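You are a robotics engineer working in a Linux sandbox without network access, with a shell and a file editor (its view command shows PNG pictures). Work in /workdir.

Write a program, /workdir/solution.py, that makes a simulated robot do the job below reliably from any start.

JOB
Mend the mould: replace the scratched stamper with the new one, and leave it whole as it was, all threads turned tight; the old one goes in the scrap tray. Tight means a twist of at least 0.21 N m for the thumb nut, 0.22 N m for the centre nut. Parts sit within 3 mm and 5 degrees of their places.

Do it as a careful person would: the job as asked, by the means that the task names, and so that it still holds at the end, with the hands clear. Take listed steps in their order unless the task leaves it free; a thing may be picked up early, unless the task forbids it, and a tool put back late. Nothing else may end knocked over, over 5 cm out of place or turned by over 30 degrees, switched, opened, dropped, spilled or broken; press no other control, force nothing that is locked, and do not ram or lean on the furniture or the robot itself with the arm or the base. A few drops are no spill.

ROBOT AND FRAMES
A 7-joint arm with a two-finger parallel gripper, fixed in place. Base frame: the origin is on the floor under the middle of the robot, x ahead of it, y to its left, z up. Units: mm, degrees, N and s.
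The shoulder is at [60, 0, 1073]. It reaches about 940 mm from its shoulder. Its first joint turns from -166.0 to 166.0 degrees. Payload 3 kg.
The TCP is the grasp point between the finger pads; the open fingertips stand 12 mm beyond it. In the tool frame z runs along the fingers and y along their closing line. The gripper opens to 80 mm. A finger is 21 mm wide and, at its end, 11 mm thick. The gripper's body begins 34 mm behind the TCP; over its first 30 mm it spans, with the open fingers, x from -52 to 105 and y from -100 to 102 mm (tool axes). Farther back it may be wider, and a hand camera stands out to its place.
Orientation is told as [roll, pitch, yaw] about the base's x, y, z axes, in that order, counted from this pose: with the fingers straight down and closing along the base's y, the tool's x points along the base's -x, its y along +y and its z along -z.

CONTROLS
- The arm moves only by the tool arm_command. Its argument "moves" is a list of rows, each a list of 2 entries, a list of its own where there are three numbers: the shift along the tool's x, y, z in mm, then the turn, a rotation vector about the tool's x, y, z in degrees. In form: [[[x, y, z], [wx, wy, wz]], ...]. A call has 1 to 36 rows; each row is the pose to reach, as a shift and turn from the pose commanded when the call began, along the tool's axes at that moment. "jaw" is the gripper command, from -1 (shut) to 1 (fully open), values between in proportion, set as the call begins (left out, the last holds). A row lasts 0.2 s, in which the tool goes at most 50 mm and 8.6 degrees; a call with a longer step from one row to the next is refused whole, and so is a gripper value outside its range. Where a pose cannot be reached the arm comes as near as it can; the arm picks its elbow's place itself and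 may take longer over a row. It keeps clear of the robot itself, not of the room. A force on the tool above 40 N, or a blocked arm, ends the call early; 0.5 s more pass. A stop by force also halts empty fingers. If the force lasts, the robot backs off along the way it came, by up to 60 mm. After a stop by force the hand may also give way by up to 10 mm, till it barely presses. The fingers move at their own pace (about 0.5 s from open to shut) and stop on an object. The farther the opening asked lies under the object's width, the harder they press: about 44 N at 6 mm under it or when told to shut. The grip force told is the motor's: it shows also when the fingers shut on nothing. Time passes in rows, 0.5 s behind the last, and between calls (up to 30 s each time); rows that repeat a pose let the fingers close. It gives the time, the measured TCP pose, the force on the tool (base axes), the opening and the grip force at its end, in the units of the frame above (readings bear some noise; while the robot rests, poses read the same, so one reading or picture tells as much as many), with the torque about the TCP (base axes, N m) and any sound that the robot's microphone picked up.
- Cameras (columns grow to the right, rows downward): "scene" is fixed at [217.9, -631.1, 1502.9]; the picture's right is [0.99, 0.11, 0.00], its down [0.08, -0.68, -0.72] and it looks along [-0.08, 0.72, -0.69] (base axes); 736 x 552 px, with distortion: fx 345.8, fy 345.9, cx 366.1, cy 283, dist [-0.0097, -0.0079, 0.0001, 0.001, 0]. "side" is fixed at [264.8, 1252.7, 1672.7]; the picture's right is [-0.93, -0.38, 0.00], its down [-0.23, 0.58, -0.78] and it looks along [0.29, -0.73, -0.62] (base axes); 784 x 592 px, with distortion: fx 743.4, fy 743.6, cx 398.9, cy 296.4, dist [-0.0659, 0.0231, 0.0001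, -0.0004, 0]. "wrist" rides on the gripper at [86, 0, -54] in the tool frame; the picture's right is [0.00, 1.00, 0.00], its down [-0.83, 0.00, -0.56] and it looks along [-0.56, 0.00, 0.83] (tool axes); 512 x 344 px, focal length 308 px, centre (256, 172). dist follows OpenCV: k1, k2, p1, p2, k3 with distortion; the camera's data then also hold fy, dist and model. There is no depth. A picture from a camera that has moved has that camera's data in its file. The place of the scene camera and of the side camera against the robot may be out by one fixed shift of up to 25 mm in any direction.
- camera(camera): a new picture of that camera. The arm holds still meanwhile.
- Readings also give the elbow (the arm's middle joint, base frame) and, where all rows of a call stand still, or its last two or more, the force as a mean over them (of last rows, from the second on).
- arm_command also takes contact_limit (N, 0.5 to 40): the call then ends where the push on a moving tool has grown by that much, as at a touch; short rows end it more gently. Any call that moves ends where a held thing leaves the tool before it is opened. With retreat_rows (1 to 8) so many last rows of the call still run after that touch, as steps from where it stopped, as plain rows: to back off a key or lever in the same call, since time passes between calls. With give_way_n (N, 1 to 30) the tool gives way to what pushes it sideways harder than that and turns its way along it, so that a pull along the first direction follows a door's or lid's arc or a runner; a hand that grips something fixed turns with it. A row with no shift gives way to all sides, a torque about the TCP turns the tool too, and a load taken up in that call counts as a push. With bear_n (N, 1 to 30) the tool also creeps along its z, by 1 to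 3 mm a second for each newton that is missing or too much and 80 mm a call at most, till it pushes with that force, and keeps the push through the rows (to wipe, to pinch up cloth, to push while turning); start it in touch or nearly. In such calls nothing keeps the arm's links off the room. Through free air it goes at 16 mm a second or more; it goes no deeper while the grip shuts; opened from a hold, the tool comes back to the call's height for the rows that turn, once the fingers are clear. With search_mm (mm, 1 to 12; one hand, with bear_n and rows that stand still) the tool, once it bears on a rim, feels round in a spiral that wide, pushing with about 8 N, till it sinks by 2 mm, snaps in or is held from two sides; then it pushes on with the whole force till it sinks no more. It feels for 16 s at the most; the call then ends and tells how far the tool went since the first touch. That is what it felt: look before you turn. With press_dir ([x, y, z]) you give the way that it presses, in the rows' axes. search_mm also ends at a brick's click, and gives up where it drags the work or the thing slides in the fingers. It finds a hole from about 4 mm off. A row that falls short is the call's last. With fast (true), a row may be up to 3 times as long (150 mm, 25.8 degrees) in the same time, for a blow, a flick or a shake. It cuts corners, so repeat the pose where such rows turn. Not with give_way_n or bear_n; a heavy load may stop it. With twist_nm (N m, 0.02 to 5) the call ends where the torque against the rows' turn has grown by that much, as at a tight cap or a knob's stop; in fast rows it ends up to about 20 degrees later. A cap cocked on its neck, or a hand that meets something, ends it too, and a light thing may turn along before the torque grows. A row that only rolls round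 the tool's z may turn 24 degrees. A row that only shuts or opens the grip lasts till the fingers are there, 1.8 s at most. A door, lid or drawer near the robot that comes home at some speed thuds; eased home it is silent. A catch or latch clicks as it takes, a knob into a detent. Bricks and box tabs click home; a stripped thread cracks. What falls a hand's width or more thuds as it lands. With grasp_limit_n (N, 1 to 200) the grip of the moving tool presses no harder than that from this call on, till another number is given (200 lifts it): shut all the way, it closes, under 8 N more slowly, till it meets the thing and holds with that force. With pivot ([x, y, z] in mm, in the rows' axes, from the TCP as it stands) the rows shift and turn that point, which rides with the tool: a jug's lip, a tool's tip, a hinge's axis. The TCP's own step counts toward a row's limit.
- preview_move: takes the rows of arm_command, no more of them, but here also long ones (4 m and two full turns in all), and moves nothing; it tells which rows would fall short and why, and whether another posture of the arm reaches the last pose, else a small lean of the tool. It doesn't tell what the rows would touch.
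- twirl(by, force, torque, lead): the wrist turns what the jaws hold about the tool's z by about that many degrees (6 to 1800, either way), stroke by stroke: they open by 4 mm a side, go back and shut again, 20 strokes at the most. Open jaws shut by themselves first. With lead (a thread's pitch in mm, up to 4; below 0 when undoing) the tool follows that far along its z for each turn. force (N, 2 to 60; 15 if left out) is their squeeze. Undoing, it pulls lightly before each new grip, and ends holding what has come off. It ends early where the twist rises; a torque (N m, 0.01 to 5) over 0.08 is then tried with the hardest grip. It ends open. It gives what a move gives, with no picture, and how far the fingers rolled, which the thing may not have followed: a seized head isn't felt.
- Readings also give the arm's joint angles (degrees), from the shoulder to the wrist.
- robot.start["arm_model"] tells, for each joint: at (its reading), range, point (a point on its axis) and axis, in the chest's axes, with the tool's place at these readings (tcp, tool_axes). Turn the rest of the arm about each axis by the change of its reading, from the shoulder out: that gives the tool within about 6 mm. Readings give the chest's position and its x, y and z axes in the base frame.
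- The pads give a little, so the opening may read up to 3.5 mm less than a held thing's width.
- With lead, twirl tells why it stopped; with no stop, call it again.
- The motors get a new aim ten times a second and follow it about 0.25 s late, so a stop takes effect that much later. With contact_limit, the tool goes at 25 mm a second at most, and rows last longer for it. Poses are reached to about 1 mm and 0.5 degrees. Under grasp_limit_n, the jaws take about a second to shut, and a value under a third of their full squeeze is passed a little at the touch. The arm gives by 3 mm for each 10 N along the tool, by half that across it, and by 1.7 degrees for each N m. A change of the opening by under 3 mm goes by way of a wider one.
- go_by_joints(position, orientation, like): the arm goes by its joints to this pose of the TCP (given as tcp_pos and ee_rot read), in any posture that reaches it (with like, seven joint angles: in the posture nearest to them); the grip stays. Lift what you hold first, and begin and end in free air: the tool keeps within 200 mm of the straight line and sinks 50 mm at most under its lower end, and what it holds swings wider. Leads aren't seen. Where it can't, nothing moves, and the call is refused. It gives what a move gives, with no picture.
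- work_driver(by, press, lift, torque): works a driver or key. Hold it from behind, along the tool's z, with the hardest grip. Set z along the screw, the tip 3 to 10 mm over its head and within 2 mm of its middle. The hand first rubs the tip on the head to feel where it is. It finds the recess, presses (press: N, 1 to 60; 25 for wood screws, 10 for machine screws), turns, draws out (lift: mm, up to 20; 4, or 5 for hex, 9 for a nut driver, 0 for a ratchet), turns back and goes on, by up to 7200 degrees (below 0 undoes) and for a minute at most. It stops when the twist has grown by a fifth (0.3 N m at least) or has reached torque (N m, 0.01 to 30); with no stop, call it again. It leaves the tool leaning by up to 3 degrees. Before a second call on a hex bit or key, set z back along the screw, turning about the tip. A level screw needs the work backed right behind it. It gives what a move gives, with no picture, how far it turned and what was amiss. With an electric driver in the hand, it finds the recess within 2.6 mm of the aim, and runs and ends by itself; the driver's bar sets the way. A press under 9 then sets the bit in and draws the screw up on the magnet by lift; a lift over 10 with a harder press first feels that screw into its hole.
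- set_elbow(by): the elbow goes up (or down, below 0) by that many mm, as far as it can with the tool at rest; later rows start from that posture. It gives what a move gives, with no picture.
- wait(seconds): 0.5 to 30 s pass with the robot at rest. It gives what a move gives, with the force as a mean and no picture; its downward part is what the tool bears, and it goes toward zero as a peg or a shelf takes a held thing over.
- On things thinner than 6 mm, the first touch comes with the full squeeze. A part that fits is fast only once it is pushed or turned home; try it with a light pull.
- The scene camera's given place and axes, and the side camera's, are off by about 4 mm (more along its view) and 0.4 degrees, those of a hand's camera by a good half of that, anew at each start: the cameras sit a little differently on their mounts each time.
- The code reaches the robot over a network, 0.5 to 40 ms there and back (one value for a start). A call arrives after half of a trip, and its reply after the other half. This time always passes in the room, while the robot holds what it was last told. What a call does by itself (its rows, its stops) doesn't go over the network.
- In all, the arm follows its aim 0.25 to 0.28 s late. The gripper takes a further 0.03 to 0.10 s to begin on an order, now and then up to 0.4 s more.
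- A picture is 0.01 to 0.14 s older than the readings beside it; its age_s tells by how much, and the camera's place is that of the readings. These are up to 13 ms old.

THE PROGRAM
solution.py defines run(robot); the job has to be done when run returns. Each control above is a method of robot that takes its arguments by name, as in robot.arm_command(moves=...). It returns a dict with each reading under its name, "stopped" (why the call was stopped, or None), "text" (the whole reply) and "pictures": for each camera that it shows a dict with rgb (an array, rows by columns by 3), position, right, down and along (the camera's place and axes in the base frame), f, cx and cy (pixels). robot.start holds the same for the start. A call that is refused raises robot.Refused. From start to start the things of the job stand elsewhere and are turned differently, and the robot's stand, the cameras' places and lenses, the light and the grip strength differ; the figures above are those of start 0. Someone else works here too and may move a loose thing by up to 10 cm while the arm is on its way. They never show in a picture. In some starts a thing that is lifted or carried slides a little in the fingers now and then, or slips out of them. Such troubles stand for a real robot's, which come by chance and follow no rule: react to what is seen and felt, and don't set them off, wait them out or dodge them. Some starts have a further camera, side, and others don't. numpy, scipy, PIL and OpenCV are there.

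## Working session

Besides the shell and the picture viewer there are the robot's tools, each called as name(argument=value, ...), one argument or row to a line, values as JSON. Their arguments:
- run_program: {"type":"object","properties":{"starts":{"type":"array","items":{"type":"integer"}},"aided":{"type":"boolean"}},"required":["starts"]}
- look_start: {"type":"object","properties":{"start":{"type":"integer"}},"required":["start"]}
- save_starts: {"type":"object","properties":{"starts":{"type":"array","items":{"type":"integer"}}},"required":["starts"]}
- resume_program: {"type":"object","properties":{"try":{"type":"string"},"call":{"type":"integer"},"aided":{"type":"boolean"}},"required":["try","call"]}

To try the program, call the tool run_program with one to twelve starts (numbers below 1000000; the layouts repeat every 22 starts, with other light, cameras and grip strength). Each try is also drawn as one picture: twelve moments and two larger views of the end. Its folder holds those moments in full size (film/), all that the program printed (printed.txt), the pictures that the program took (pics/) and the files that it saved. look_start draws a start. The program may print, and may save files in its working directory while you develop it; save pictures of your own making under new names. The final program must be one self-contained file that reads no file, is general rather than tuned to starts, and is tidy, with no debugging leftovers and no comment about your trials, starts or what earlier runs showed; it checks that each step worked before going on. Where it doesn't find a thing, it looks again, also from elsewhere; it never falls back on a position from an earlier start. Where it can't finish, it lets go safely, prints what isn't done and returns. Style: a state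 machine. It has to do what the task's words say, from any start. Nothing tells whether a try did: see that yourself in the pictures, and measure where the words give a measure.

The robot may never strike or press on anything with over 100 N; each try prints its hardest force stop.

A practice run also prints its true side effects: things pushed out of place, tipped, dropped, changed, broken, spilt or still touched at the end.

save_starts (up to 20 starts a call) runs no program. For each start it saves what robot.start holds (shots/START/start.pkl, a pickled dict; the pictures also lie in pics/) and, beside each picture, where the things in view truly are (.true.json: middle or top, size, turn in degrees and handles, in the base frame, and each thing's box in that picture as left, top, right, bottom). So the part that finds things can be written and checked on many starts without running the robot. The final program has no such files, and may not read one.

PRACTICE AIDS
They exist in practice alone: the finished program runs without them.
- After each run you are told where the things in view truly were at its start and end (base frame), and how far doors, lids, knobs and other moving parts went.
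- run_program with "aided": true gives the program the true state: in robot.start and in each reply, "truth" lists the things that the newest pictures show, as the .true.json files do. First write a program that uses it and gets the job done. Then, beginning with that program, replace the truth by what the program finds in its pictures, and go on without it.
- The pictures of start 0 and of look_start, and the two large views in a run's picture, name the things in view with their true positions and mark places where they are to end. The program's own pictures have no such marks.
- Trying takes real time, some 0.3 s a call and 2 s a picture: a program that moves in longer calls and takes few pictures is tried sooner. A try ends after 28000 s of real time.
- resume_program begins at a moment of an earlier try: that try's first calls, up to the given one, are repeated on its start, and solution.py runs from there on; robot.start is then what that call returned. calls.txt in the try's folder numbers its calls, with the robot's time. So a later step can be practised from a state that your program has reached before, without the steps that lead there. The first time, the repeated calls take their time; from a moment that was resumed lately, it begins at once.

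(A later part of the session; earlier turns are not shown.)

```bash
cd /workdir && cat src/b_parts.py && cat src/d_bench.py
```

```text
# ---------------------------------------------------------------- the parts

def circle(radius, count, z=0.0, at=(0.0, 0.0)):
    return radius * direction(np.arange(count) * 360.0 / count) + [at[0], at[1], z]


def grid(centre, half, step):
    """Level places in a square round a centre, as rows by columns by 3."""
    ticks = np.arange(-half, half + step / 2, step)
    x, y = np.meshgrid(ticks, ticks, indexing="ij")
    return np.stack([x, y, np.zeros_like(x)], axis=-1) + centre


class Shape:
    """What a camera sees of a rigid thing: its round edges, and spots of known colour.

    A rim is (radius, z, face, wall, centre): face is 1 for a top edge and -1 for a bottom edge;
    wall is 1 for an outer wall, -1 for a wide bore, and 0 for a narrow one that hides its wall.
    """

    def __init__(self, rims, spots):
        points, outward, faces, walls = [], [], [], []
        for radius, z, face, wall, at in rims:
            count = 3 * int(5.4 * np.sqrt(radius))
            points.append(circle(radius, count, z, at))
            outward.append(circle(1.0, count))
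            faces.append(np.full(count, face))
            walls.append(np.full(count, wall))
        self.points, outward = np.vstack(points), np.vstack(outward)
        self.tangents = np.cross(UP, outward)
        self.faces = np.concatenate(faces)[:, None] * UP
        self.walls = np.concatenate(walls)[:, None] * outward
        self.spots = spots

    def moved(self, pos, rot):
        other = copy(self)
        other.points = pos + self.points @ rot.T
        other.tangents, other.faces, other.walls = (v @ rot.T for v in (self.tangents, self.faces, self.walls))
        other.spots = [(colour, pos + spots @ rot.T) for colour, spots in self.spots]
        return other


def top_rims(bore, radius, top, at=(0.0, 0.0), bevel=0.55):
    return [(radius, top - bevel, 1, 1, at), (bore, top, 1, 0, at)]


def bottom_rims(bore, radius, bottom, bevel=0.55):
    return [(radius, bottom + bevel, -1, 1, (0.0, 0.0)), (bore, bottom, -1, 0, (0.0, 0.0))]


def ring_rims(z, face):
    return [(RING_OUTER, z, face, 1, (0.0, 0.0)), (RING_INNER, z, face, -1, (0.0, 0.0))]


def body_spots(colour, radius, *heights):
    return [(colour, np.vstack([circle(radius, 8, z) for z in heights]))]


@dataclass(eq=False)
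class Kind:
    """A kind of part. Its frame has the origin at its middle and z along its axis."""
    name: str
    height: float
    tubes: list         # its solid, as (bore radius, radius, bottom, top)
    shape: Shape
    width: float        # between the fingers
    grip_at: float      # the TCP's height over its middle
    seen_from: float    # the camera's distance for a close look
    squeeze: float = HARDEST

    def __post_init__(self):
        self.radius = max(tube[1] for tube in self.tubes)
        self.small = self.radius < 30.0
        self.surface, self.hull = self.points(1.2), self.points(8.0)

    def points(self, step):
        return np.vstack([circle(r, int(6.3 * r / step) + 1, z) for bore, radius, bottom, top in self.tubes
                          for r in np.linspace(bore, radius, int((radius - bore) / step) + 2)
                          for z in np.linspace(bottom, top, 2 + int((top - bottom) / step) * (r == radius))])


STUD_CIRCLE, STUD_RADIUS, STUD_TOP, CENTRE_STUD_TOP = 104.0, 4.0, 31.0, 25.0    # over the mould's face
STUD_ANGLES = (0.0, 120.0, 240.0)
STUDS = [STUD_CIRCLE * direction(angle) for angle in STUD_ANGLES]
MOULD_RADIUS, MOULD_HEIGHT, BOSS_RADIUS, BOSS_TOP = 118.0, 40.0, 9.5, 10.0
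RING_INNER, RING_OUTER = 87.95, 117.0
RING_MIDDLE = (RING_INNER + RING_OUTER) / 2
TRAY_SIZE, TRAY_RIM, TRAY_FLOOR = (235.0, 225.0), 22.0, 4.0
PITCH = 1.25

THUMB_NUT = Kind("thumb nut", 16.0, [(4.2, 15.0, -8.0, 8.0)],
                 Shape(top_rims(4.3, 14.95, 8.0) + [(14.95, -3.5, -1, 1, (0, 0)), (4.3, -8.0, -1, 0, (0, 0))],
                       body_spots("brass", 12.0, -2.0, 6.0)), 30.0, 5.5, 150.0)
CENTRE_NUT = Kind("centre nut", 16.0, [(4.2, 19.0, -8.0, 8.0)],
                  Shape(top_rims(4.3, 19.0, 8.0) + bottom_rims(4.3, 19.0, -8.0),
                        body_spots("steel", 14.0, 0.0, 8.0)), 38.0, 5.5, 150.0)
WASHER = Kind("washer", 8.0, [(4.5, 12.0, -4.0, 4.0)],
              Shape(top_rims(4.5, 11.95, 4.0) + bottom_rims(4.5, 11.95, -4.0),
                    body_spots("black", 9.0, -2.0, 2.0)), 24.0, 9.5, 150.0, squeeze=35)
STAMPER = Kind("stamper", 13.0, [(16.0, 94.0, -6.5, -5.5), (10.3, 16.0, -6.5, 6.5)],
               Shape([(94.05, -5.5, 1, 0, (0, 0))] + top_rims(10.35, 15.95, 6.5, bevel=0.4),
                     [("steel", np.vstack([circle(45.0, 8, -5.5), circle(84.0, 24, -5.5)]))]), 32.0, 8.0, 260.0)
RING = Kind("clamp ring", 10.0, [(RING_INNER, RING_OUTER, -5.0, 5.0)],
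            Shape(ring_rims(4.9, 1) + ring_rims(-4.9, -1), [("blue", circle(RING_MIDDLE, 36, 5.0))]),
            RING_OUTER - RING_INNER, 8.5, 330.0)
HOLE_RIMS = [(4.5, 5.0, 1, 0, stud) for stud in STUDS]
HOLES = Shape(HOLE_RIMS, [])
HOLED_RING = Shape(ring_rims(4.9, 1) + ring_rims(-4.9, -1) + HOLE_RIMS, RING.shape.spots)

SEATS = {STAMPER: 6.5, RING: 6.0, WASHER: 15.0, THUMB_NUT: 27.0, CENTRE_NUT: 21.0}     # over the face
WHOLE_MOULD = Shape(
    ring_rims(10.9, 1) + ring_rims(1.0, -1)[1:] + top_rims(4.2, 18.95, 29.0)
    + [rim for stud in STUDS for rim in top_rims(4.2, 14.95, 34.9, stud)],
    [("blue", np.vstack([circle(RING_MIDDLE, 3, 11.0) @ turn_z(a) for a in range(25, 100, 14)])),
     ("brass", np.vstack([circle(9.0, 6, 33.0, stud) for stud in STUDS]))])
MOULD_FROM_AFAR = Shape(ring_rims(11.0, 1) + top_rims(4.2, 19.0, 29.0)[:1],
                        [("blue", circle(RING_MIDDLE, 36, 11.0)), ("steel", circle(60.0, 12, 1.0))])


class Stage(Enum):
    MOUNTED = "still on the mould"
    LOOSE = "not at its place"
    PARKED = "lying on the bench"
    FITTED = "at its place"
    TIGHT = "turned tight"
    SCRAPPED = "in the scrap tray"


@dataclass(eq=False)
class Part:
    name: str
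    kind: Kind
    seat: np.ndarray        # its middle when it is on the mould
    pos: np.ndarray         # where it was last known to be
    rot: np.ndarray
    stage: Stage = Stage.MOUNTED
    flat: bool = True       # known to lie level at that height
    lost: bool = False      # it has fallen and not been seen since

    def surface(self):
        return self.pos + self.kind.surface @ self.rot.T

# ---------------------------------------------------------------- the bench

WORK_RANGE = (340.0, 860.0)     # level distances from the shoulder at which things are handled


def disc(radius):
    return cv2.getStructuringElement(cv2.MORPH_ELLIPSE, (2 * radius + 1, 2 * radius + 1))


def blobs(mask, least):
    """The connected areas of a mask that have at least so many cells, the largest first."""
    _, labels, stats, _ = cv2.connectedComponentsWithStats(mask.astype(np.uint8))
    areas = stats[1:, cv2.CC_STAT_AREA]
    return [labels == k + 1 for k in np.argsort(-areas) if areas[k] >= least]


def filled(mask):
    """The convex hull of a mask."""
    hull = np.zeros(mask.shape, np.uint8)
    if mask.any():
        cv2.fillConvexPoly(hull, cv2.convexHull(np.argwhere(mask)[:, ::-1].astype(np.int32)), 1)
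    return hull > 0


def grown(mask, cells):
    return cv2.dilate(mask.astype(np.uint8), disc(cells)) > 0


class Map:
    """Square cells over the bench."""

    def __init__(self, centre, half, cell):
        self.cell, self.places = cell, grid(centre, half, cell)
        self.shape = self.places.shape[:2]

    def index(self, points):
        cells = np.round((points[..., :2] - self.places[0, 0, :2]) / self.cell)
        cells = np.clip(cells, 0, self.shape[0] - 1).astype(np.intp)
        return cells[..., 0], cells[..., 1]

    def depth_within(self, mask):
        return self.cell * cv2.distanceTransform(np.pad(mask, 1).astype(np.uint8), cv2.DIST_L2, 5)[1:-1, 1:-1]

    def box(self, mask):
        """The smallest rectangle round a mask: its middle, its angle and its sides."""
        middle, sides, angle = cv2.minAreaRect(self.places[mask][:, :2].astype(np.float32))
        return np.array([*middle, self.places[0, 0, 2]]), angle, np.array(sides) + self.cell


class Relief:
    """The heights of all that stands on the bench, against which poses of the hand are checked."""

    def __init__(self, cells, heights):
        self.cells, self.heights = cells, heights
        self.near, self.wide = cv2.dilate(heights, disc(1)), cv2.dilate(heights, disc(5))

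    def gap(self, points, wide=True):
        return (points[..., 2] - (self.wide if wide else self.near)[self.cells.index(points)]).min(-1)

    def admits(self, pos, rot, opening):
        """Whether the hand can be at a pose, with its fingertips close to things."""
        tips, rest = hand_points(opening)
        return (reachable(pos, rot) and self.gap(pos + tips @ rot.T, wide=False) > 0.6
                and self.gap(pos + rest @ rot.T) > 4.0)


class Bench:
    """What is known of the bench: where it is bare, and what stands on it."""

    def __init__(self, face, rot):
        self.face, self.rot = face, rot
        self.level = face[2] - MOULD_HEIGHT
        self.coarse = Map(at_height(face, self.level), 800.0, 4.0)
        self.fine = Map(at_height(face, self.level), 800.0, 1.5)
        self.steepness = np.zeros(self.coarse.shape)    # of the best view so far
        self.looks = {name: np.zeros(self.coarse.shape, bool) for name in ("bench", "red", "paper", "steel")}
        self.fixed = np.full(self.fine.shape, self.level, np.float32)
        self.taken = np.zeros(self.coarse.shape, bool)
        self.tray = None
        self.stand(face, MOULD_RADIUS + 5.0, self.level + 14.0)
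        self.stand(face, MOULD_RADIUS, face[2])
        self.stand(face, BOSS_RADIUS, face[2] + BOSS_TOP)
        self.stand(face, STUD_RADIUS, face[2] + CENTRE_STUD_TOP)
        for stud in STUDS:
            self.stand(face + rot @ stud, STUD_RADIUS, face[2] + STUD_TOP)

    def stand(self, centre, radius, top):
        inside = apart(self.fine.places, centre) <= radius
        self.fixed[inside] = np.maximum(self.fixed[inside], top)

    def note(self, view):
        """Takes a picture into the map, where it looks down more steeply than the others."""
        places = self.coarse.places
        steepness = (view.pos[2] - self.level) / norm(places - view.pos)
        better = (view.colour_at("bench", places)[1] > 0) & (steepness > np.maximum(self.steepness, 0.5))
        self.steepness[better] = steepness[better]
        for name, mask in self.looks.items():
            mask[better] = view.colour_at(name, places[better])[0] > 0.5

    def bare(self):
        """The bare bench top that is joined to the mould."""
        mask = cv2.morphologyEx(self.looks["bench"].astype(np.uint8), cv2.MORPH_CLOSE, disc(1))
        mask = cv2.morphologyEx(mask, cv2.MORPH_OPEN, disc(3)) > 0
        joined = mask | (apart(self.coarse.places, self.face) < MOULD_RADIUS + 40.0)
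        return mask & blobs(joined, 1)[0]

    def top(self):
        """The bench top with what stands on it."""
        return filled(self.bare())

    def strike_out(self, places):
        """Notes that something has come to lie at these places."""
        self.taken[self.coarse.index(places)] = True

    def unseen_place(self, tried):
        """The middle of the largest patch within reach where the bench may go on unseen."""
        places = self.coarse.places
        out = apart(places, SHOULDER)
        things = grown(self.looks["red"] | self.looks["steel"], 1) & grown(self.bare(), 40)
        wanted = grown(self.bare() | things, 2) & (self.steepness == 0)
        wanted &= (out > WORK_RANGE[0]) & (out < WORK_RANGE[1] + 40.0) & (apart(places, self.face) < 680.0)
        for place in tried:
            wanted &= apart(places, place) > 110.0
        amount = cv2.blur(wanted.astype(np.float32), (61, 61), borderType=cv2.BORDER_CONSTANT) * 61 ** 2 * wanted
        return places[np.unravel_index(amount.argmax(), amount.shape)] if amount.max() > 30 else None

    def add_fixtures(self, stamper):
        """Enters the mould's lugs and nipples, and paper cards as wedges that lean away from it."""
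        places, off_mould = self.coarse.places, apart(self.coarse.places, self.face)
        loose = self.looks["red"] | (apart(places, stamper.pos) < stamper.kind.radius + 12.0)
        fittings = ~self.bare() & ~loose & (self.steepness > 0) & (off_mould < MOULD_RADIUS + 34.0)
        fittings = cv2.morphologyEx(fittings.astype(np.uint8), cv2.MORPH_OPEN, disc(2)) > 0
        heights = np.where(fittings & (off_mould > MOULD_RADIUS + 8.0), 20.0, 0.0)
        paper = self.looks["paper"] & ~loose & (off_mould > MOULD_RADIUS + 12.0)
        paper = cv2.morphologyEx(paper.astype(np.uint8), cv2.MORPH_CLOSE, disc(4))
        for card in blobs(cv2.morphologyEx(paper, cv2.MORPH_OPEN, disc(3)), 500):
            area = filled(card)
            foot = places[area][off_mould[area].argsort()[:20]].mean(0)
            back = at_height(foot - self.face, 0.0) / apart(foot, self.face)
            wedge = np.clip(1.8 * ((places - foot) @ back + 6.0), 0.0, 280.0)
            heights = np.maximum(heights, wedge * grown(area, 2))
        self.fixed = np.maximum(self.fixed, self.level + heights[self.coarse.index(self.fine.places)],
                                dtype=np.float32)

    def open_places(self, places, margin):
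        """Those of some places that lie on or near the bench top, in reach and off the card."""
        card = (self.fixed[self.fine.index(places)] > self.level + 45.0) & (apart(places, self.face) > MOULD_RADIUS)
        return places[grown(self.top(), int(margin / self.coarse.cell))[self.coarse.index(places)] & ~card
                      & (apart(places, SHOULDER) < WORK_RANGE[1] + 80.0)]

    def in_tray(self, places):
        """How far places lie inside of the tray's outline."""
        middle, angle, sides = self.tray
        return (sides / 2 - abs((places - middle) @ turn_z(angle))[..., :2]).min(-1)

    def relief(self, parts):
        heights = self.fixed.copy()
        if self.tray:
            cells = self.fine.index(grid(self.tray[0], 180.0, 1.0))
            inside = self.in_tray(self.fine.places[cells])
            tray = np.select([inside > 12.0, inside > -2.0], [TRAY_FLOOR, TRAY_RIM], 0.0)
            heights[cells] = np.maximum(heights[cells], self.level + tray)
        for part in parts:
            points = part.surface()
            np.maximum.at(heights, self.fine.index(points), points[:, 2].astype(np.float32))
        return Relief(self.fine, heights)

    def room(self, parts, kept_free=()):
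        """For each cell, how far it is to the nearest thing, and to the bench's edge."""
        places, top = self.coarse.places, self.top()
        taken = (~self.bare() & top) | grown(self.taken, 3)
        taken |= self.fixed[self.fine.index(places)] > self.level + 1.0
        if self.tray:
            taken |= self.in_tray(places) > 0.0
        for centre, radius in [(part.pos, part.kind.radius) for part in parts] + list(kept_free):
            taken |= apart(places, centre) < radius
        return self.coarse.depth_within(~taken), self.coarse.depth_within(top)
```

```bash
cd /workdir && cat src/e_hand.py
```

```text
# ---------------------------------------------------------------- getting about

@dataclass
class Load:
    """A held part, with its pose in the tool frame."""
    part: Part
    pos: np.ndarray
    rot: np.ndarray


class Site:
    """The robot at its bench: all that is known, and the ways between poses."""

    def __init__(self, robot):
        self.robot = robot
        self.arm = Arm(robot)
        self.eye = Eye(robot, self.arm)
        self.bench = None
        self.parts = []
        self.load = None

    def lying(self, but=None):
        held = self.load and self.load.part
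        return [part for part in self.parts if part not in (but, held) and not part.lost]

    def relief(self, but=None):
        return self.bench.relief(self.lying(but))

    def load_pose(self):
        return self.arm.pos + self.arm.rot @ self.load.pos, self.arm.rot @ self.load.rot

    def lowest(self, relief, pos, rot, margin=10.0):
        """The least height of the TCP at which the hand and its load pass over everything."""
        if not relief:
            return -np.inf
        points = list(hand_points(round(self.arm.width), 8.0))
        if self.load:
            points.append(self.load.pos + self.load.part.kind.hull @ self.load.rot.T)
        points = pos + np.vstack(points) @ rot.T
        return pos[2] + margin - min(relief.gap(points), points[:, 2].min() - self.bench.level - 18.0)

    def travel(self, pos, rot):
        """Goes to a pose, or as low over it as is safe, keeping just above what is on the way."""
        arm = self.arm
        speed = 120.0 if self.load else 180.0
        relief = self.bench and self.relief()
        arm.rise(self.lowest(relief, arm.pos, arm.rot), speed=60.0)
        pos = at_height(pos, max(pos[2], self.lowest(relief, pos, rot)))
        line, angle = arm.line(pos, rot)
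        shares = np.r_[0.0, arm.shares(max(norm(pos - arm.pos) / (speed * ROW_TIME), angle / MAX_TURN))]
        drawn_in = np.array([excess_reach(*line(t)) for t in shares]) * (shares > 0.0) * (shares < 1.0)

        def way(t):
            place, turned = line(t)
            return place - np.interp(t, shares, drawn_in) * direction(bearing(place)), turned

        heights = np.array([way(t)[0][2] for t in shares])
        for k in range(len(shares) - 1):
            need = max(self.lowest(relief, *way(t)) for t in np.linspace(shares[k], shares[k + 1], 4))
            rows_off = np.maximum(abs(np.arange(len(shares)) - k) - 1, 0)
            heights = np.maximum(heights, need - 20.0 * rows_off)
        arm.rise(heights[0], speed=speed)
        arm.run([(at_height(way(t)[0], z), way(t)[1]) for t, z in zip(shares[1:], heights[1:])])
        if arm.pos[2] > pos[2] + 1.0:
            arm.move(pos, rot, speed)

    def look(self, target, distance, yaw=None, lean=0.0):
        """Takes a picture of a place, from the pose nearest to the one asked that the arm can take."""
        yaw = bearing(target) if yaw is None else yaw
        relief = self.bench and self.relief()
        options = [(abs(swing) / 25.0 + abs(tip) / 8.0 + more / 40.0, yaw + swing, lean + tip, distance + more)
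                   for swing in range(-180, 180, 20) for tip in range(-48, 49, 8) for more in (0, 60, 140)
                   if -32.0 <= lean + tip <= 40.0]
        for _, yaw, lean, distance in sorted(options):
            rot = tool_rotation(yaw, lean)
            pos = self.eye.aim(target, rot, distance)
            if (reachable(pos, rot, 20.0) and apart(pos, SHOULDER) > 300.0
                    and self.lowest(relief, pos, rot) <= pos[2]):
                self.travel(pos, rot)
                return self.eye.shoot()
        raise Trouble("a place cannot be looked at")


# ---------------------------------------------------------------- finding things

WELL_SEEN, SEEN = 0.66, 0.52    # agreements between a shape and its pictures


class Scout:
    """Finds the things of the job with the cameras."""

    def __init__(self, site):
        self.site = site

    def mould_places(self):
        """Places where the mould may be: by the fixed cameras, then by looking round."""
        site = self.site
        pictures = site.robot.start["pictures"]
        yield from mould_guesses([View(picture, site.eye.bench) for picture in pictures.values()])[:2]
        out, height, ahead = apart(site.arm.pos, SHOULDER), site.arm.pos[2], bearing(site.arm.pos)
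        for swing in (0.0, 35.0, 70.0, 0.0, -35.0, -70.0):
            pos = at_height(SHOULDER + max(out, 420.0) * direction(ahead + swing), height)
            site.travel(pos, tool_rotation(ahead + swing))
            scene = site.robot.camera(camera="scene")["pictures"]["scene"]
            yield from mould_guesses([site.eye.shoot(), View(scene, site.eye.bench)])[:1]

    def find_mould(self):
        """Finds the mould, and measures it and the camera's seat from all sides."""
        site = self.site
        for guess in self.mould_places():
            view = site.look(guess + 20.0 * UP, 380.0)
            pos, _ = search_pose([view], MOULD_FROM_AFAR, guess, np.eye(3), (80, 80, 80), (0, 0, 0))
            pos, rot, score = find_pose([view], WHOLE_MOULD, pos, np.eye(3), (12, 12, 20), (0, 0, 60))
            if score > WELL_SEEN:
                break
        else:
            raise GiveUp("the mould was not found")
        site.eye.learn_bench(view, pos + circle(MOULD_RADIUS + 55.0, 90, -MOULD_HEIGHT))
        views = [view] + [site.look(pos + 10.0 * UP, 225.0, bearing(pos) + swing, lean) for swing, lean in (
            (0, 28), (-80, 24), (-80, -26), (30, -10), (95, -26), (95, 24), (175, 0))]
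        pos, rot = site.eye.calibrate(site.eye.again(views), pos, rot)
        views = site.eye.again(views)
        if np.median([agreement([view], WHOLE_MOULD, pos, rot) for view in views]) < WELL_SEEN:
            raise Trouble("the mould could not be measured")
        return pos, rot, views

    def survey(self, views):
        """Looks over the bench within reach, and finds the new stamper on it."""
        site, bench, tried = self.site, self.site.bench, []
        for view in views:
            bench.note(view)
        while len(tried) < 10 and (place := bench.unseen_place(tried)) is not None:
            tried.append(place)
            views.append(site.look(place, 420.0, lean=-4.0))
            bench.note(views[-1])
        places = bench.open_places(bench.coarse.places, 20.0)
        places = places[apart(places, bench.face) > MOULD_RADIUS + STAMPER.radius - 15.0] + STAMPER.height / 2 * UP
        guesses = [guess for view in views for guess in best_places([view], STAMPER.shape, places, 1, 0.0, 2.0)]
        if not guesses:
            raise Trouble("the new stamper was not seen")
        return max(guesses, key=lambda guess: guess[1])[0]

    def find_tray(self):
        """Measures the scrap tray by its outline; it is looked for anew each time."""
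        site, bench = self.site, self.site.bench
        if bench.tray:
            guesses = [bench.tray[0]]
        else:
            guesses = [bench.coarse.box(blob)[0] for blob in blobs(bench.looks["red"], 300)[:2]]
        for guess in guesses + self.bench_places(bench.face):
            for distance in (400.0, 440.0, 480.0):
                view = site.look(guess, distance, lean=-8.0)
                cells = Map(guess, 320.0, 2.0)
                foot, rim = (view.colour_at("red", cells.places + z * UP)[0] > 0.5 for z in (2.0, TRAY_RIM))
                found = blobs(foot | rim, 1000)
                if not found:
                    break
                guess, angle, sides = cells.box(found[0] & filled(foot) & filled(rim))
                if abs(np.sort(sides) - np.sort(TRAY_SIZE)).max() < 16.0:
                    bench.tray = (guess, angle, sides)
                    return
        raise GiveUp("the scrap tray was not found")

    def bench_places(self, centre):
        """Places from which the whole bench is seen, the nearest to a centre first."""
        bench = self.site.bench
        places = bench.open_places(grid(at_height(centre, bench.level), 800.0, 200.0), 60.0)
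        return list(places[apart(places, centre).argsort()])

    def locate(self, part):
        """Finds where a loose part lies now: where it was left, else anywhere on the bench."""
        site, kind = self.site, part.kind
        if part.flat:
            view = site.look(part.pos, kind.seen_from, lean=0.0 if kind.small else -10.0)
            pos, _, score = find_pose([view], kind.shape, part.pos, part.rot, (10, 10, 0), (0, 0, 0))
            if score > WELL_SEEN:
                return self.settle(part, [view], pos, part.rot)
        part.flat = False
        start = at_height(part.pos, site.bench.level + 20.0)
        looks = [(start, 0.0), (start, 150.0)] + [(place, 0.0) for place in self.bench_places(start)[1:]]
        looks += [(site.bench.face, swing) for swing in (-90.0, 30.0, 150.0)]
        refuted = []
        for place, swing in looks:
            view = site.look(place, 300.0 if kind.small else 400.0, bearing(place) + swing, -10.0)
            for guess in self.guesses(part, view):
                if sum(apart(guess, other) < kind.radius for other in refuted) < 2:
                    if self.examine(part, guess, tool_yaw(view.hand[1])):
                        return None
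                    refuted.append(guess)
        raise GiveUp(f"the {part.name} was not found")

    def is_other(self, part, pos):
        return any(other.kind is part.kind and apart(other.pos, pos) < 0.7 * part.kind.radius
                   and abs(other.pos[2] - pos[2]) < 25.0 for other in self.site.lying(part))

    def guesses(self, part, view):
        """Places in a picture that look like a part, lying level or not."""
        bench, kind = self.site.bench, part.kind
        places = bench.open_places(grid(at_height(view.hand[0], 0.0), 420.0, 3.0 if kind.small else 6.0), 60.0)
        if kind.small:
            places[:, 2] = self.site.relief(part).wide[bench.fine.index(places)] + kind.height / 2
            places = np.vstack([places[places[:, 2] < bench.face[2] + 60.0], part.seat])
        else:
            close = places[apart(places, bench.face) < MOULD_RADIUS + kind.radius]
            places = np.vstack([places + (bench.level + kind.height / 2) * UP]
                               + [close + (bench.level + z) * UP for z in (26.0, 46.0, 62.0, 76.0)])
        places = places[view.read(view.clear, view.project(places)) > 0]
        found = best_places([view], kind.shape, places, 8, kind.radius, 1.5)
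        found = [guess for guess in found if guess[1] > (0.5 if kind.small else 0.25)]
        if kind.small:
            colour = kind.shape.spots[0][0]
            patch, around = (view.colour_at(colour, places[:, None] + circle(k * kind.radius, 8))[0].mean(1)
                             for k in (0.45, 1.7))
            found += [(place, 0.5 * score) for place, score in peaks(places, patch - around, 8, 30.0, 0.55)]
        found = [guess for guess in found if not self.is_other(part, guess[0])]
        return [place for place, _ in sorted(found, key=lambda guess: -guess[1])[:3]]

    def examine(self, part, guess, yaw):
        """Looks at a place from two sides; true if the part is there, in whatever posture."""
        kind = part.kind
        views = [self.site.look(guess, kind.seen_from + 20.0, yaw + swing, -8.0) for swing in (35.0, -35.0)]
        if kind.small:
            starts = [(np.eye(3), 25.0)] + [(turn(tip * direction(angle)), 30.0) for tip, step in
                                            ((180.0, 360), (90.0, 45), (45.0, 60), (135.0, 90))
                                            for angle in range(0, 360, step)]
            shift = (14, 14, 22)
        else:
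            starts = [(np.eye(3), 6.0)] + [(turn(14.0 * direction(angle)), 13.0) for angle in range(0, 360, 60)]
            shift = (30, 30, 35)
        fits = []
        for rot, tilt in starts:
            fits.append(find_pose(views, kind.shape, guess, rot, shift, (tilt, tilt, 0)))
            if fits[-1][2] > 0.8:
                break
        pos, rot, score = max(fits, key=lambda fit: fit[2])
        relief = self.site.relief(part)
        afloat = np.percentile((pos + kind.hull @ rot.T)[:, 2] - relief.heights[relief.cells.index(pos + kind.hull @ rot.T)], 8)
        if score < SEEN or self.is_other(part, pos) or not -12.0 < afloat < 45.0:
            return False
        if kind is not THUMB_NUT and rot[2, 2] < 0.0:
            rot = rot @ FINGERS_DOWN
        level = levelling(rot[:, 2])
        floor = relief.heights[relief.cells.index(pos + kind.hull)].max()
        part.flat = rot[2, 2] > 0.995 and abs(pos[2] - kind.height / 2 - floor) < 2.5
        if part.flat:
            pos, rot = fit_pose(views, kind.shape, at_height(pos, floor + kind.height / 2), level @ rot,
                                (2, 2, 0), (0, 0, 0))
        self.settle(part, views, pos, rot)
        return True

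    @staticmethod
    def settle(part, views, pos, rot):
        """Enters a part's pose; the ring's turn is read from its holes."""
        if part.kind is RING:
            rot = rot @ turn_z(angle_of(rot.T @ part.rot[:, 0]))
            turns = rot @ turn_z(np.arange(-60.0, 60.0, 0.5))
            scores = sum(view.match(HOLES, np.tile(pos, (len(turns), 1)), turns, 1.0)[0] for view in views)
            free = 0.0 if part.flat else 1.0
            pos, rot = fit_pose(views, HOLED_RING, pos, turns[scores.argmax()], (2, 2, 2 * free), (free, free, 2))
        part.pos, part.rot, part.lost = pos, rot, False

    def is_seated(self, part):
        """Looks whether a part sits at its place on the mould."""
        kind, site = part.kind, self.site
        for swing in (0.0, 70.0):
            view = site.look(part.seat, kind.seen_from, bearing(part.seat) + swing, 8.0 if kind.small else -10.0)
            shift, tilt = ((0.5, 0.5, 12), (0, 0, 0)) if kind.small else ((5, 5, 15), (6, 6, 0))
            pos, rot, score = find_pose([view], kind.shape, part.seat, site.bench.rot, shift, tilt)
            if score > SEEN and norm(pos - part.seat) < 2.4 and tilt_of(rot) < 1.5:
                return True
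        return False

    def is_bare(self, view, spot, radius):
        """Whether a picture shows bare bench at a spot; the map is put right if it does not."""
        bench = self.site.bench
        places = grid(spot, radius, 3.0).reshape(-1, 3)
        places = places[(apart(places, spot) < radius) & bench.top()[bench.coarse.index(places)]]
        bare, seen = view.colour_at("bench", places)
        taken = places[(bare < 0.2) & (seen > 0)]
        if len(taken) < max(25, 0.2 * np.sqrt(seen.sum()) ** 1.5):
            return True
        bench.strike_out(taken)
        return False


# ---------------------------------------------------------------- handling

LEANS = (0.0, 8.0, 14.0, 20.0, -10.0, -20.0, -30.0)
SPARE = 12.0            # how much wider than a part the fingers open
RING_HOLE_OFF = 20.0    # the ring is held this far from a hole, which the camera then sees
< truncated lines 292-342 >
..., 5.0, 8.0, 11.0) for aside in (0.0, -6.0, 6.0)]
        for spare in (SPARE, 7.0):
            for _, pos, rot in sorted(options, key=lambda option: option[0]):
                if relief.admits(pos, rot, part.kind.width + spare):
                    return pos, rot, part.kind.width + spare
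        return None

    def reach_for(self, pos, rot, opening):
        """Brings the open fingers down round a part."""
        arm = self.arm
        if abs(arm.width - opening) > 2.0:
            arm.set_jaw(opening)
        self.site.travel(pos + 20.0 * UP, rot)
        if arm.move(pos, rot, speed=20.0, contact_limit=5.0):
            if arm.pos[2] > pos[2] + 3.0:
                raise Trouble("the fingers met something on their way down")
            arm.move(arm.pos + 1.5 * UP, speed=20.0)

    def take(self, part, pos, rot, opening):
        """Grips a part and lifts it clear."""
        self.reach_for(pos, rot, opening)
        self.arm.grip(part.kind.width, part.kind.squeeze)
        self.lift(part)

    def lift(self, part):
        site, arm = self.site, self.arm
        pos = arm.rot.T @ (part.pos - arm.pos)
        if part.kind is not RING:
            pos[1] = 0.0
        site.load, part.stage, part.flat = Load(part, pos, arm.rot.T @ part.rot), Stage.LOOSE, False
        clear = site.lowest(site.relief(), arm.pos, arm.rot, 18.0 if part.kind is RING else 10.0)
        if arm.rise(clear, speed=20.0, contact_limit=16.0):
            raise Trouble(f"the {part.name} does not come free")
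        self.measure_load()

    def measure_load(self):
        """Sees how the held part sits in the fingers, and gives the picture."""
        site, load = self.site, self.site.load
        view = site.eye.shoot()
        close = site.eye.view(view.picture, (np.zeros(3), np.eye(3), self.arm.width))
        ring = load.part.kind is RING
        shape = (HOLED_RING if ring else load.part.kind.shape).moved(load.pos, load.rot)
        needs = 0.5 if load.part.kind.small else 0.1
        shift, tilt = ((7, 2, 7), (6, 6, 4)) if ring else ((7, 1.5, 7), (0, 15, 0))
        pos, rot, score = find_pose([close], shape, np.zeros(3), np.eye(3), shift, tilt, needs)
        if not ring and norm(turn_vector(rot)) < 3.0:
            pos, rot = fit_pose([close], shape, pos + rot @ load.pos - load.pos, np.eye(3), (3, 1, 3), (0, 0, 0))
        if score > 0.4:
            load.pos, load.rot = pos + rot @ load.pos, rot @ load.rot
        return view

    def level_pose(self, goal, rot):
        """The tool's pose, near to a rotation, that has the held part level at a goal."""
        load = self.site.load
        rot = levelling(rot @ load.rot[:, 2]) @ rot
        return goal - rot @ load.pos, rot

    def release_pose(self, goal):
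        """The handiest pose of the tool to let the held part go at a goal, as level as can be."""
        relief, load = self.site.relief(), self.site.load
        start = self.arm.rot
        axis = start @ load.rot[:, 2]
        righting = turn_vector(levelling(axis)) if axis[2] > 0.7 else start[:, 1] * np.degrees(
            np.arctan2(np.cross(axis, UP) @ start[:, 1], axis[2]))
        for share in np.linspace(1.0, 0.0, 21):
            options = []
            for angle in ANY_TURN:
                rot = turn_z(angle) @ turn(share * righting) @ start
                under = (load.part.kind.hull @ (rot @ load.rot)[2]).min() + load.part.kind.height / 2
                options.append((goal - under * UP - rot @ load.pos, rot, abs(angle) / 60.0))
            for lift in (0.0, 2.0, 4.0, 7.0):
                for pos, rot, _ in sorted(options, key=lambda option: strain(*option[:2]) + option[2]):
                    if relief.admits(pos + lift * UP, rot, load.part.kind.width + SPARE):
                        return pos + lift * UP, rot
        raise Trouble(f"the {load.part.name} cannot be put down there")

    def set_down(self, pos, rot):
        """Lowers the held part till it rests, and lets it go."""
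        arm = self.arm
        if not arm.move(pos + 6.0 * UP, rot, speed=25.0, contact_limit=5.0):
            arm.feel(pos[2] - 5.0, force=2.5)
        self.let_go()

    def let_go(self):
        site, arm = self.site, self.arm
        part = site.load.part
        part.pos, part.rot = site.load_pose()
        arm.set_jaw(part.kind.width + SPARE)
        site.load = None
        arm.rise(arm.pos[2] + 25.0, speed=25.0, contact_limit=10.0)

    def choose_spot(self, part):
        """A bare spot of the bench for a part: roomy, within easy reach and near the mould."""
        bench, kind = self.site.bench, part.kind
        places = bench.coarse.places
        room, inside = bench.room(self.site.lying(part), self.kept_free if kind is not RING else ())
        room, inside, out = room - kind.radius, inside - kind.radius, apart(places, SHOULDER)
        if kind.small:
            allowed = (room > 22.0) & (inside > 25.0) & (out > WORK_RANGE[0]) & (out < 770.0)
            cost = 8.0 * np.maximum(45.0 - room, 0.0) + 3.0 * np.maximum(85.0 - inside, 0.0)
        else:
            allowed = (room > 8.0) & (inside > -30.0) & (out > WORK_RANGE[0] + 30.0) & (out < 850.0)
            cost = 12.0 * np.maximum(25.0 - room, 0.0) + 6.0 * np.maximum(15.0 - inside, 0.0)
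        cost += apart(places, part.pos) + 2.0 * np.maximum(out - 720.0, 0.0) + 2.0 * np.maximum(420.0 - out, 0.0)
        if not allowed.any():
            raise GiveUp(f"the bench has no room for the {part.name}")
        return places[allowed][cost[allowed].argmin()]

    def ring_spot(self, ring):
        """Finds a spot for the ring, looks that it is bare, and keeps it free of small parts."""
        for _ in range(4):
            spot = self.choose_spot(ring)
            if self.scout.is_bare(self.site.look(spot, 400.0, lean=-10.0), spot, RING.radius + 4.0):
                self.kept_free = [(spot, RING.radius + 5.0)]
                return spot
        raise Trouble("no bare spot was found for the ring")

    def park_load(self, spot=None):
        """Puts the held part down on the bench."""
        site, part = self.site, self.site.load.part
        for _ in range(5):
            place = self.choose_spot(part) if spot is None else spot
            goal = place + part.kind.height / 2 * UP
            pos, rot = self.release_pose(goal)
            site.travel(pos + (45.0 if part.kind.small else 20.0) * UP, rot)
            view = self.measure_load()
            if not part.kind.small or self.scout.is_bare(view, place, part.kind.radius + 8.0):
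                break
        self.set_down(*self.release_pose(goal))
        part.flat = part.rot[2, 2] > 0.98 and abs(part.pos[2] - goal[2]) < 5.0
        if part.flat:
            part.pos, part.rot = at_height(part.pos, goal[2]), levelling(part.rot[:, 2]) @ part.rot
            part.stage = Stage.PARKED

    def park(self, part):
        """Takes a part from where it has been seen to a spot on the bench."""
        spot = self.ring_spot(part) if part.kind is RING else self.choose_spot(part)
        goal, rots = spot + part.kind.height / 2 * UP, turn_z(np.array(ANY_TURN))
        grasp = part.rot[2, 2] > 0.85 and self.choose_grasp(part, goal, rots)
        if not grasp and part.kind is RING:
            grasp = self.choose_grasp(part, goal, rots, angles=ANY_TURN)
        if not grasp and part.kind.small:
            grasp = self.rough_grasp(part)
        if not grasp:
            raise Trouble(f"the {part.name} lies where the fingers cannot get at it")
        self.take(part, *grasp)
        self.park_load(None if part.kind.small else spot)

    def fetch(self, part, goal, rots, leans=LEANS):
        """Picks a part up in a grasp that serves at a goal; if there is none, it is moved first."""
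        for _ in range(4):
            grasp = part.rot[2, 2] > (0.99 if part.kind.small else 0.85) and self.choose_grasp(part, goal, rots, leans)
            if grasp:
                return self.take(part, *grasp)
            self.park(part)
            self.scout.locate(part)
        raise Trouble(f"no grasp of the {part.name} serves")

    def seat_pose(self, part, rot):
        """The tool's pose that has the held part at its seat."""
        if part.kind is RING:
            rot = self.site.bench.rot @ self.site.load.rot.T
        return self.level_pose(part.seat, rot)

    def hover(self, part, rot):
        """Brings the held part right over its stud; gives the tool's pose with it seated."""
        site = self.site
        site.travel(*self.seat_pose(part, rot))
        for _ in range(3):
            self.measure_load()
            pos, rot = self.seat_pose(part, self.arm.rot)
            change = apart(pos, self.arm.pos) + norm(turn_vector(rot.T @ self.arm.rot))
            self.arm.move(at_height(pos, site.lowest(site.relief(), pos, rot, 6.0)), rot, speed=40.0)
            if change < 2.0:
                break
        return pos, rot

    def feel_for_hole(self):
        arm = self.arm
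        arm.send([(arm.pos, arm.rot)] * 5, bear_n=5.0, search_mm=4.0, press_dir=(arm.rot.T @ -UP).round(4).tolist())

    def slip_on(self, part):
        """Lowers the held washer, stamper or ring over its studs on to its seat."""
        arm = self.arm
        rot = self.release_pose(part.seat)[1] if part.kind is not RING else arm.rot
        for attempt in range(6):
            pos, rot = self.hover(part, rot)
            arm.feel(pos[2] - 3.0, force=3.0, speed=8.0)
            if arm.pos[2] > pos[2] + 3.0 and part.kind is not RING:
                self.feel_for_hole()
            if arm.pos[2] < pos[2] + 3.0:
                return self.let_go()
            arm.rise(self.site.lowest(self.site.relief(), arm.pos, arm.rot), speed=20.0, contact_limit=16.0)
        self.park_load()
        raise Trouble(f"the {part.name} does not go on")


# ---------------------------------------------------------------- threads

RUNNING_GRIP = 20       # N; the fingers slip before they can harm a thread
SNUG = 0.12             # N m
TIGHT = (0.34, 0.34, 0.34, 0.30, 0.30, 0.30, 0.27, 0.27, 0.27, 0.27)    # N m, for each try


@dataclass
class Strokes:
    """The range of rolls through which the hand can turn a nut."""
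    lean: float
    least: float
    most: float

    @property
    def span(self):
        return self.most - self.least


class Spanner:
    """Turns nuts with the fingers, stroke by stroke."""

    def __init__(self, site, handler):
        self.site, self.handler, self.arm = site, handler, site.arm

    @staticmethod
    def pose(nut, lean, roll, height=0.0):
        return (nut.seat + holds(nut.kind, lean)[0][0] + height * UP, tool_rotation(bearing(nut.seat) + roll, lean))

    def plan(self, nut):
        relief, plans = self.site.relief(nut), []
        rolls = np.arange(ROLL_RANGE[0] + 5.0, ROLL_RANGE[1] - 4.0, 5.0)
        for lean in LEANS[:4]:
            free = [relief.admits(*self.pose(nut, lean, roll), nut.kind.width + SPARE) for roll in rolls]
            ends = np.flatnonzero(np.diff(np.r_[False, free, False])).reshape(-1, 2)
            plans += [Strokes(lean, rolls[first], rolls[last - 1]) for first, last in ends]
        if not plans or max(plan.span for plan in plans) < 30.0:
            raise GiveUp(f"the {nut.name} cannot be reached")
        return max(plans, key=lambda plan: plan.span - 2.0 * plan.lean)

    def regrip(self, nut, plan, roll, height, force):
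        """Opens, goes round to a roll, and grips the nut, which is that high over its seat."""
        arm = self.arm
        pos, rot = self.pose(nut, plan.lean, roll, height)
        if apart(arm.pos, pos) > 5.0 or abs(arm.pos[2] - pos[2]) > 12.0:
            self.handler.reach_for(pos, rot, nut.kind.width + SPARE)
        else:
            arm.set_jaw(nut.kind.width + SPARE)
            arm.move(pos, tool_rotation(tool_yaw(arm.rot), plan.lean), speed=40.0)
            if abs(tool_roll(arm.pos, arm.rot) - roll) > 1.0:
                arm.spin(tool_roll(arm.pos, arm.rot) - roll)
            arm.move(pos, rot, speed=40.0)
        arm.grip(nut.kind.width, force)
        nut.pos, nut.rot = nut.seat + height * UP, np.eye(3)

    def comes_off(self):
        """Pulls lightly at the gripped nut."""
        return not self.arm.feel(self.arm.pos[2] + 7.0, force=4.0, speed=5.0)

    def unscrew(self, nut):
        """Undoes a nut and lifts it off its stud."""
        plan, turns = self.plan(nut), 0.0
        start = max(0.0, nut.pos[2] - nut.seat[2])
        while turns < 14.0:
            self.regrip(nut, plan, plan.least, min(start + PITCH * turns, 10.0), HARDEST)
            self.arm.spin(-plan.span, lead=PITCH, bound=True)
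            turns += plan.span / 360.0
            height = self.arm.pos[2]
            if start + PITCH * turns > 5.5 and self.comes_off():
                nut.pos = nut.pos + (self.arm.pos[2] - height + PITCH * plan.span / 360.0) * UP
                return self.handler.lift(nut)
        raise Trouble(f"the {nut.name} does not come off")

    def start_thread(self, nut, plan):
        """Sets the held nut on its stud and turns it till the thread holds it."""
        arm, handler = self.arm, self.handler
        for attempt in range(6):
            pos, rot = handler.hover(nut, self.pose(nut, plan.lean, plan.most)[1])
            arm.feel(pos[2] + 4.0, force=3.0)
            if attempt % 2:
                handler.feel_for_hole()
            arm.spin(plan.span, bear_n=5.0, press_dir=(arm.rot.T @ -UP).round(4).tolist())
            height = self.site.load_pose()[0][2] - nut.seat[2]
            if not self.comes_off():
                self.site.load, nut.stage = None, Stage.MOUNTED
                return height
        handler.park_load()
        raise Trouble(f"the thread of the {nut.name} does not take")

    def run_down(self, nut, plan, height):
        for stroke in range(int(12.0 * 360.0 / plan.span)):
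            self.regrip(nut, plan, plan.most, max(0.0, height - PITCH * stroke * plan.span / 360.0), RUNNING_GRIP)
            if self.arm.spin(plan.span, lead=PITCH * (nut.pos[2] > nut.seat[2]), bound=True, twist_nm=SNUG):
                return self.leave(nut)
        raise Trouble(f"the {nut.name} does not come home")

    def tighten(self, nut):
        """Turns a nut till, in a new grip, it bears the whole twist without going on."""
        arm, plan = self.arm, self.plan(nut)
        middle, stops = np.clip(45.0, plan.least + min(plan.span, 60.0), plan.most), 0
        for twist in TIGHT:
            self.regrip(nut, plan, middle, 0.0, HARDEST)
            stopped = arm.spin(min(plan.span, 60.0), step=2.0, bound=True, twist_nm=twist)
            stops = stops + 1 if stopped else 0
            if stops > 1 and middle - tool_roll(arm.pos, arm.rot) < 9.0:
                return self.leave(nut)
        raise Trouble(f"the {nut.name} does not get tight")

    def leave(self, nut):
        self.arm.set_jaw(nut.kind.width + SPARE)
        self.arm.rise(self.arm.pos[2] + 30.0, speed=25.0, contact_limit=10.0)
```

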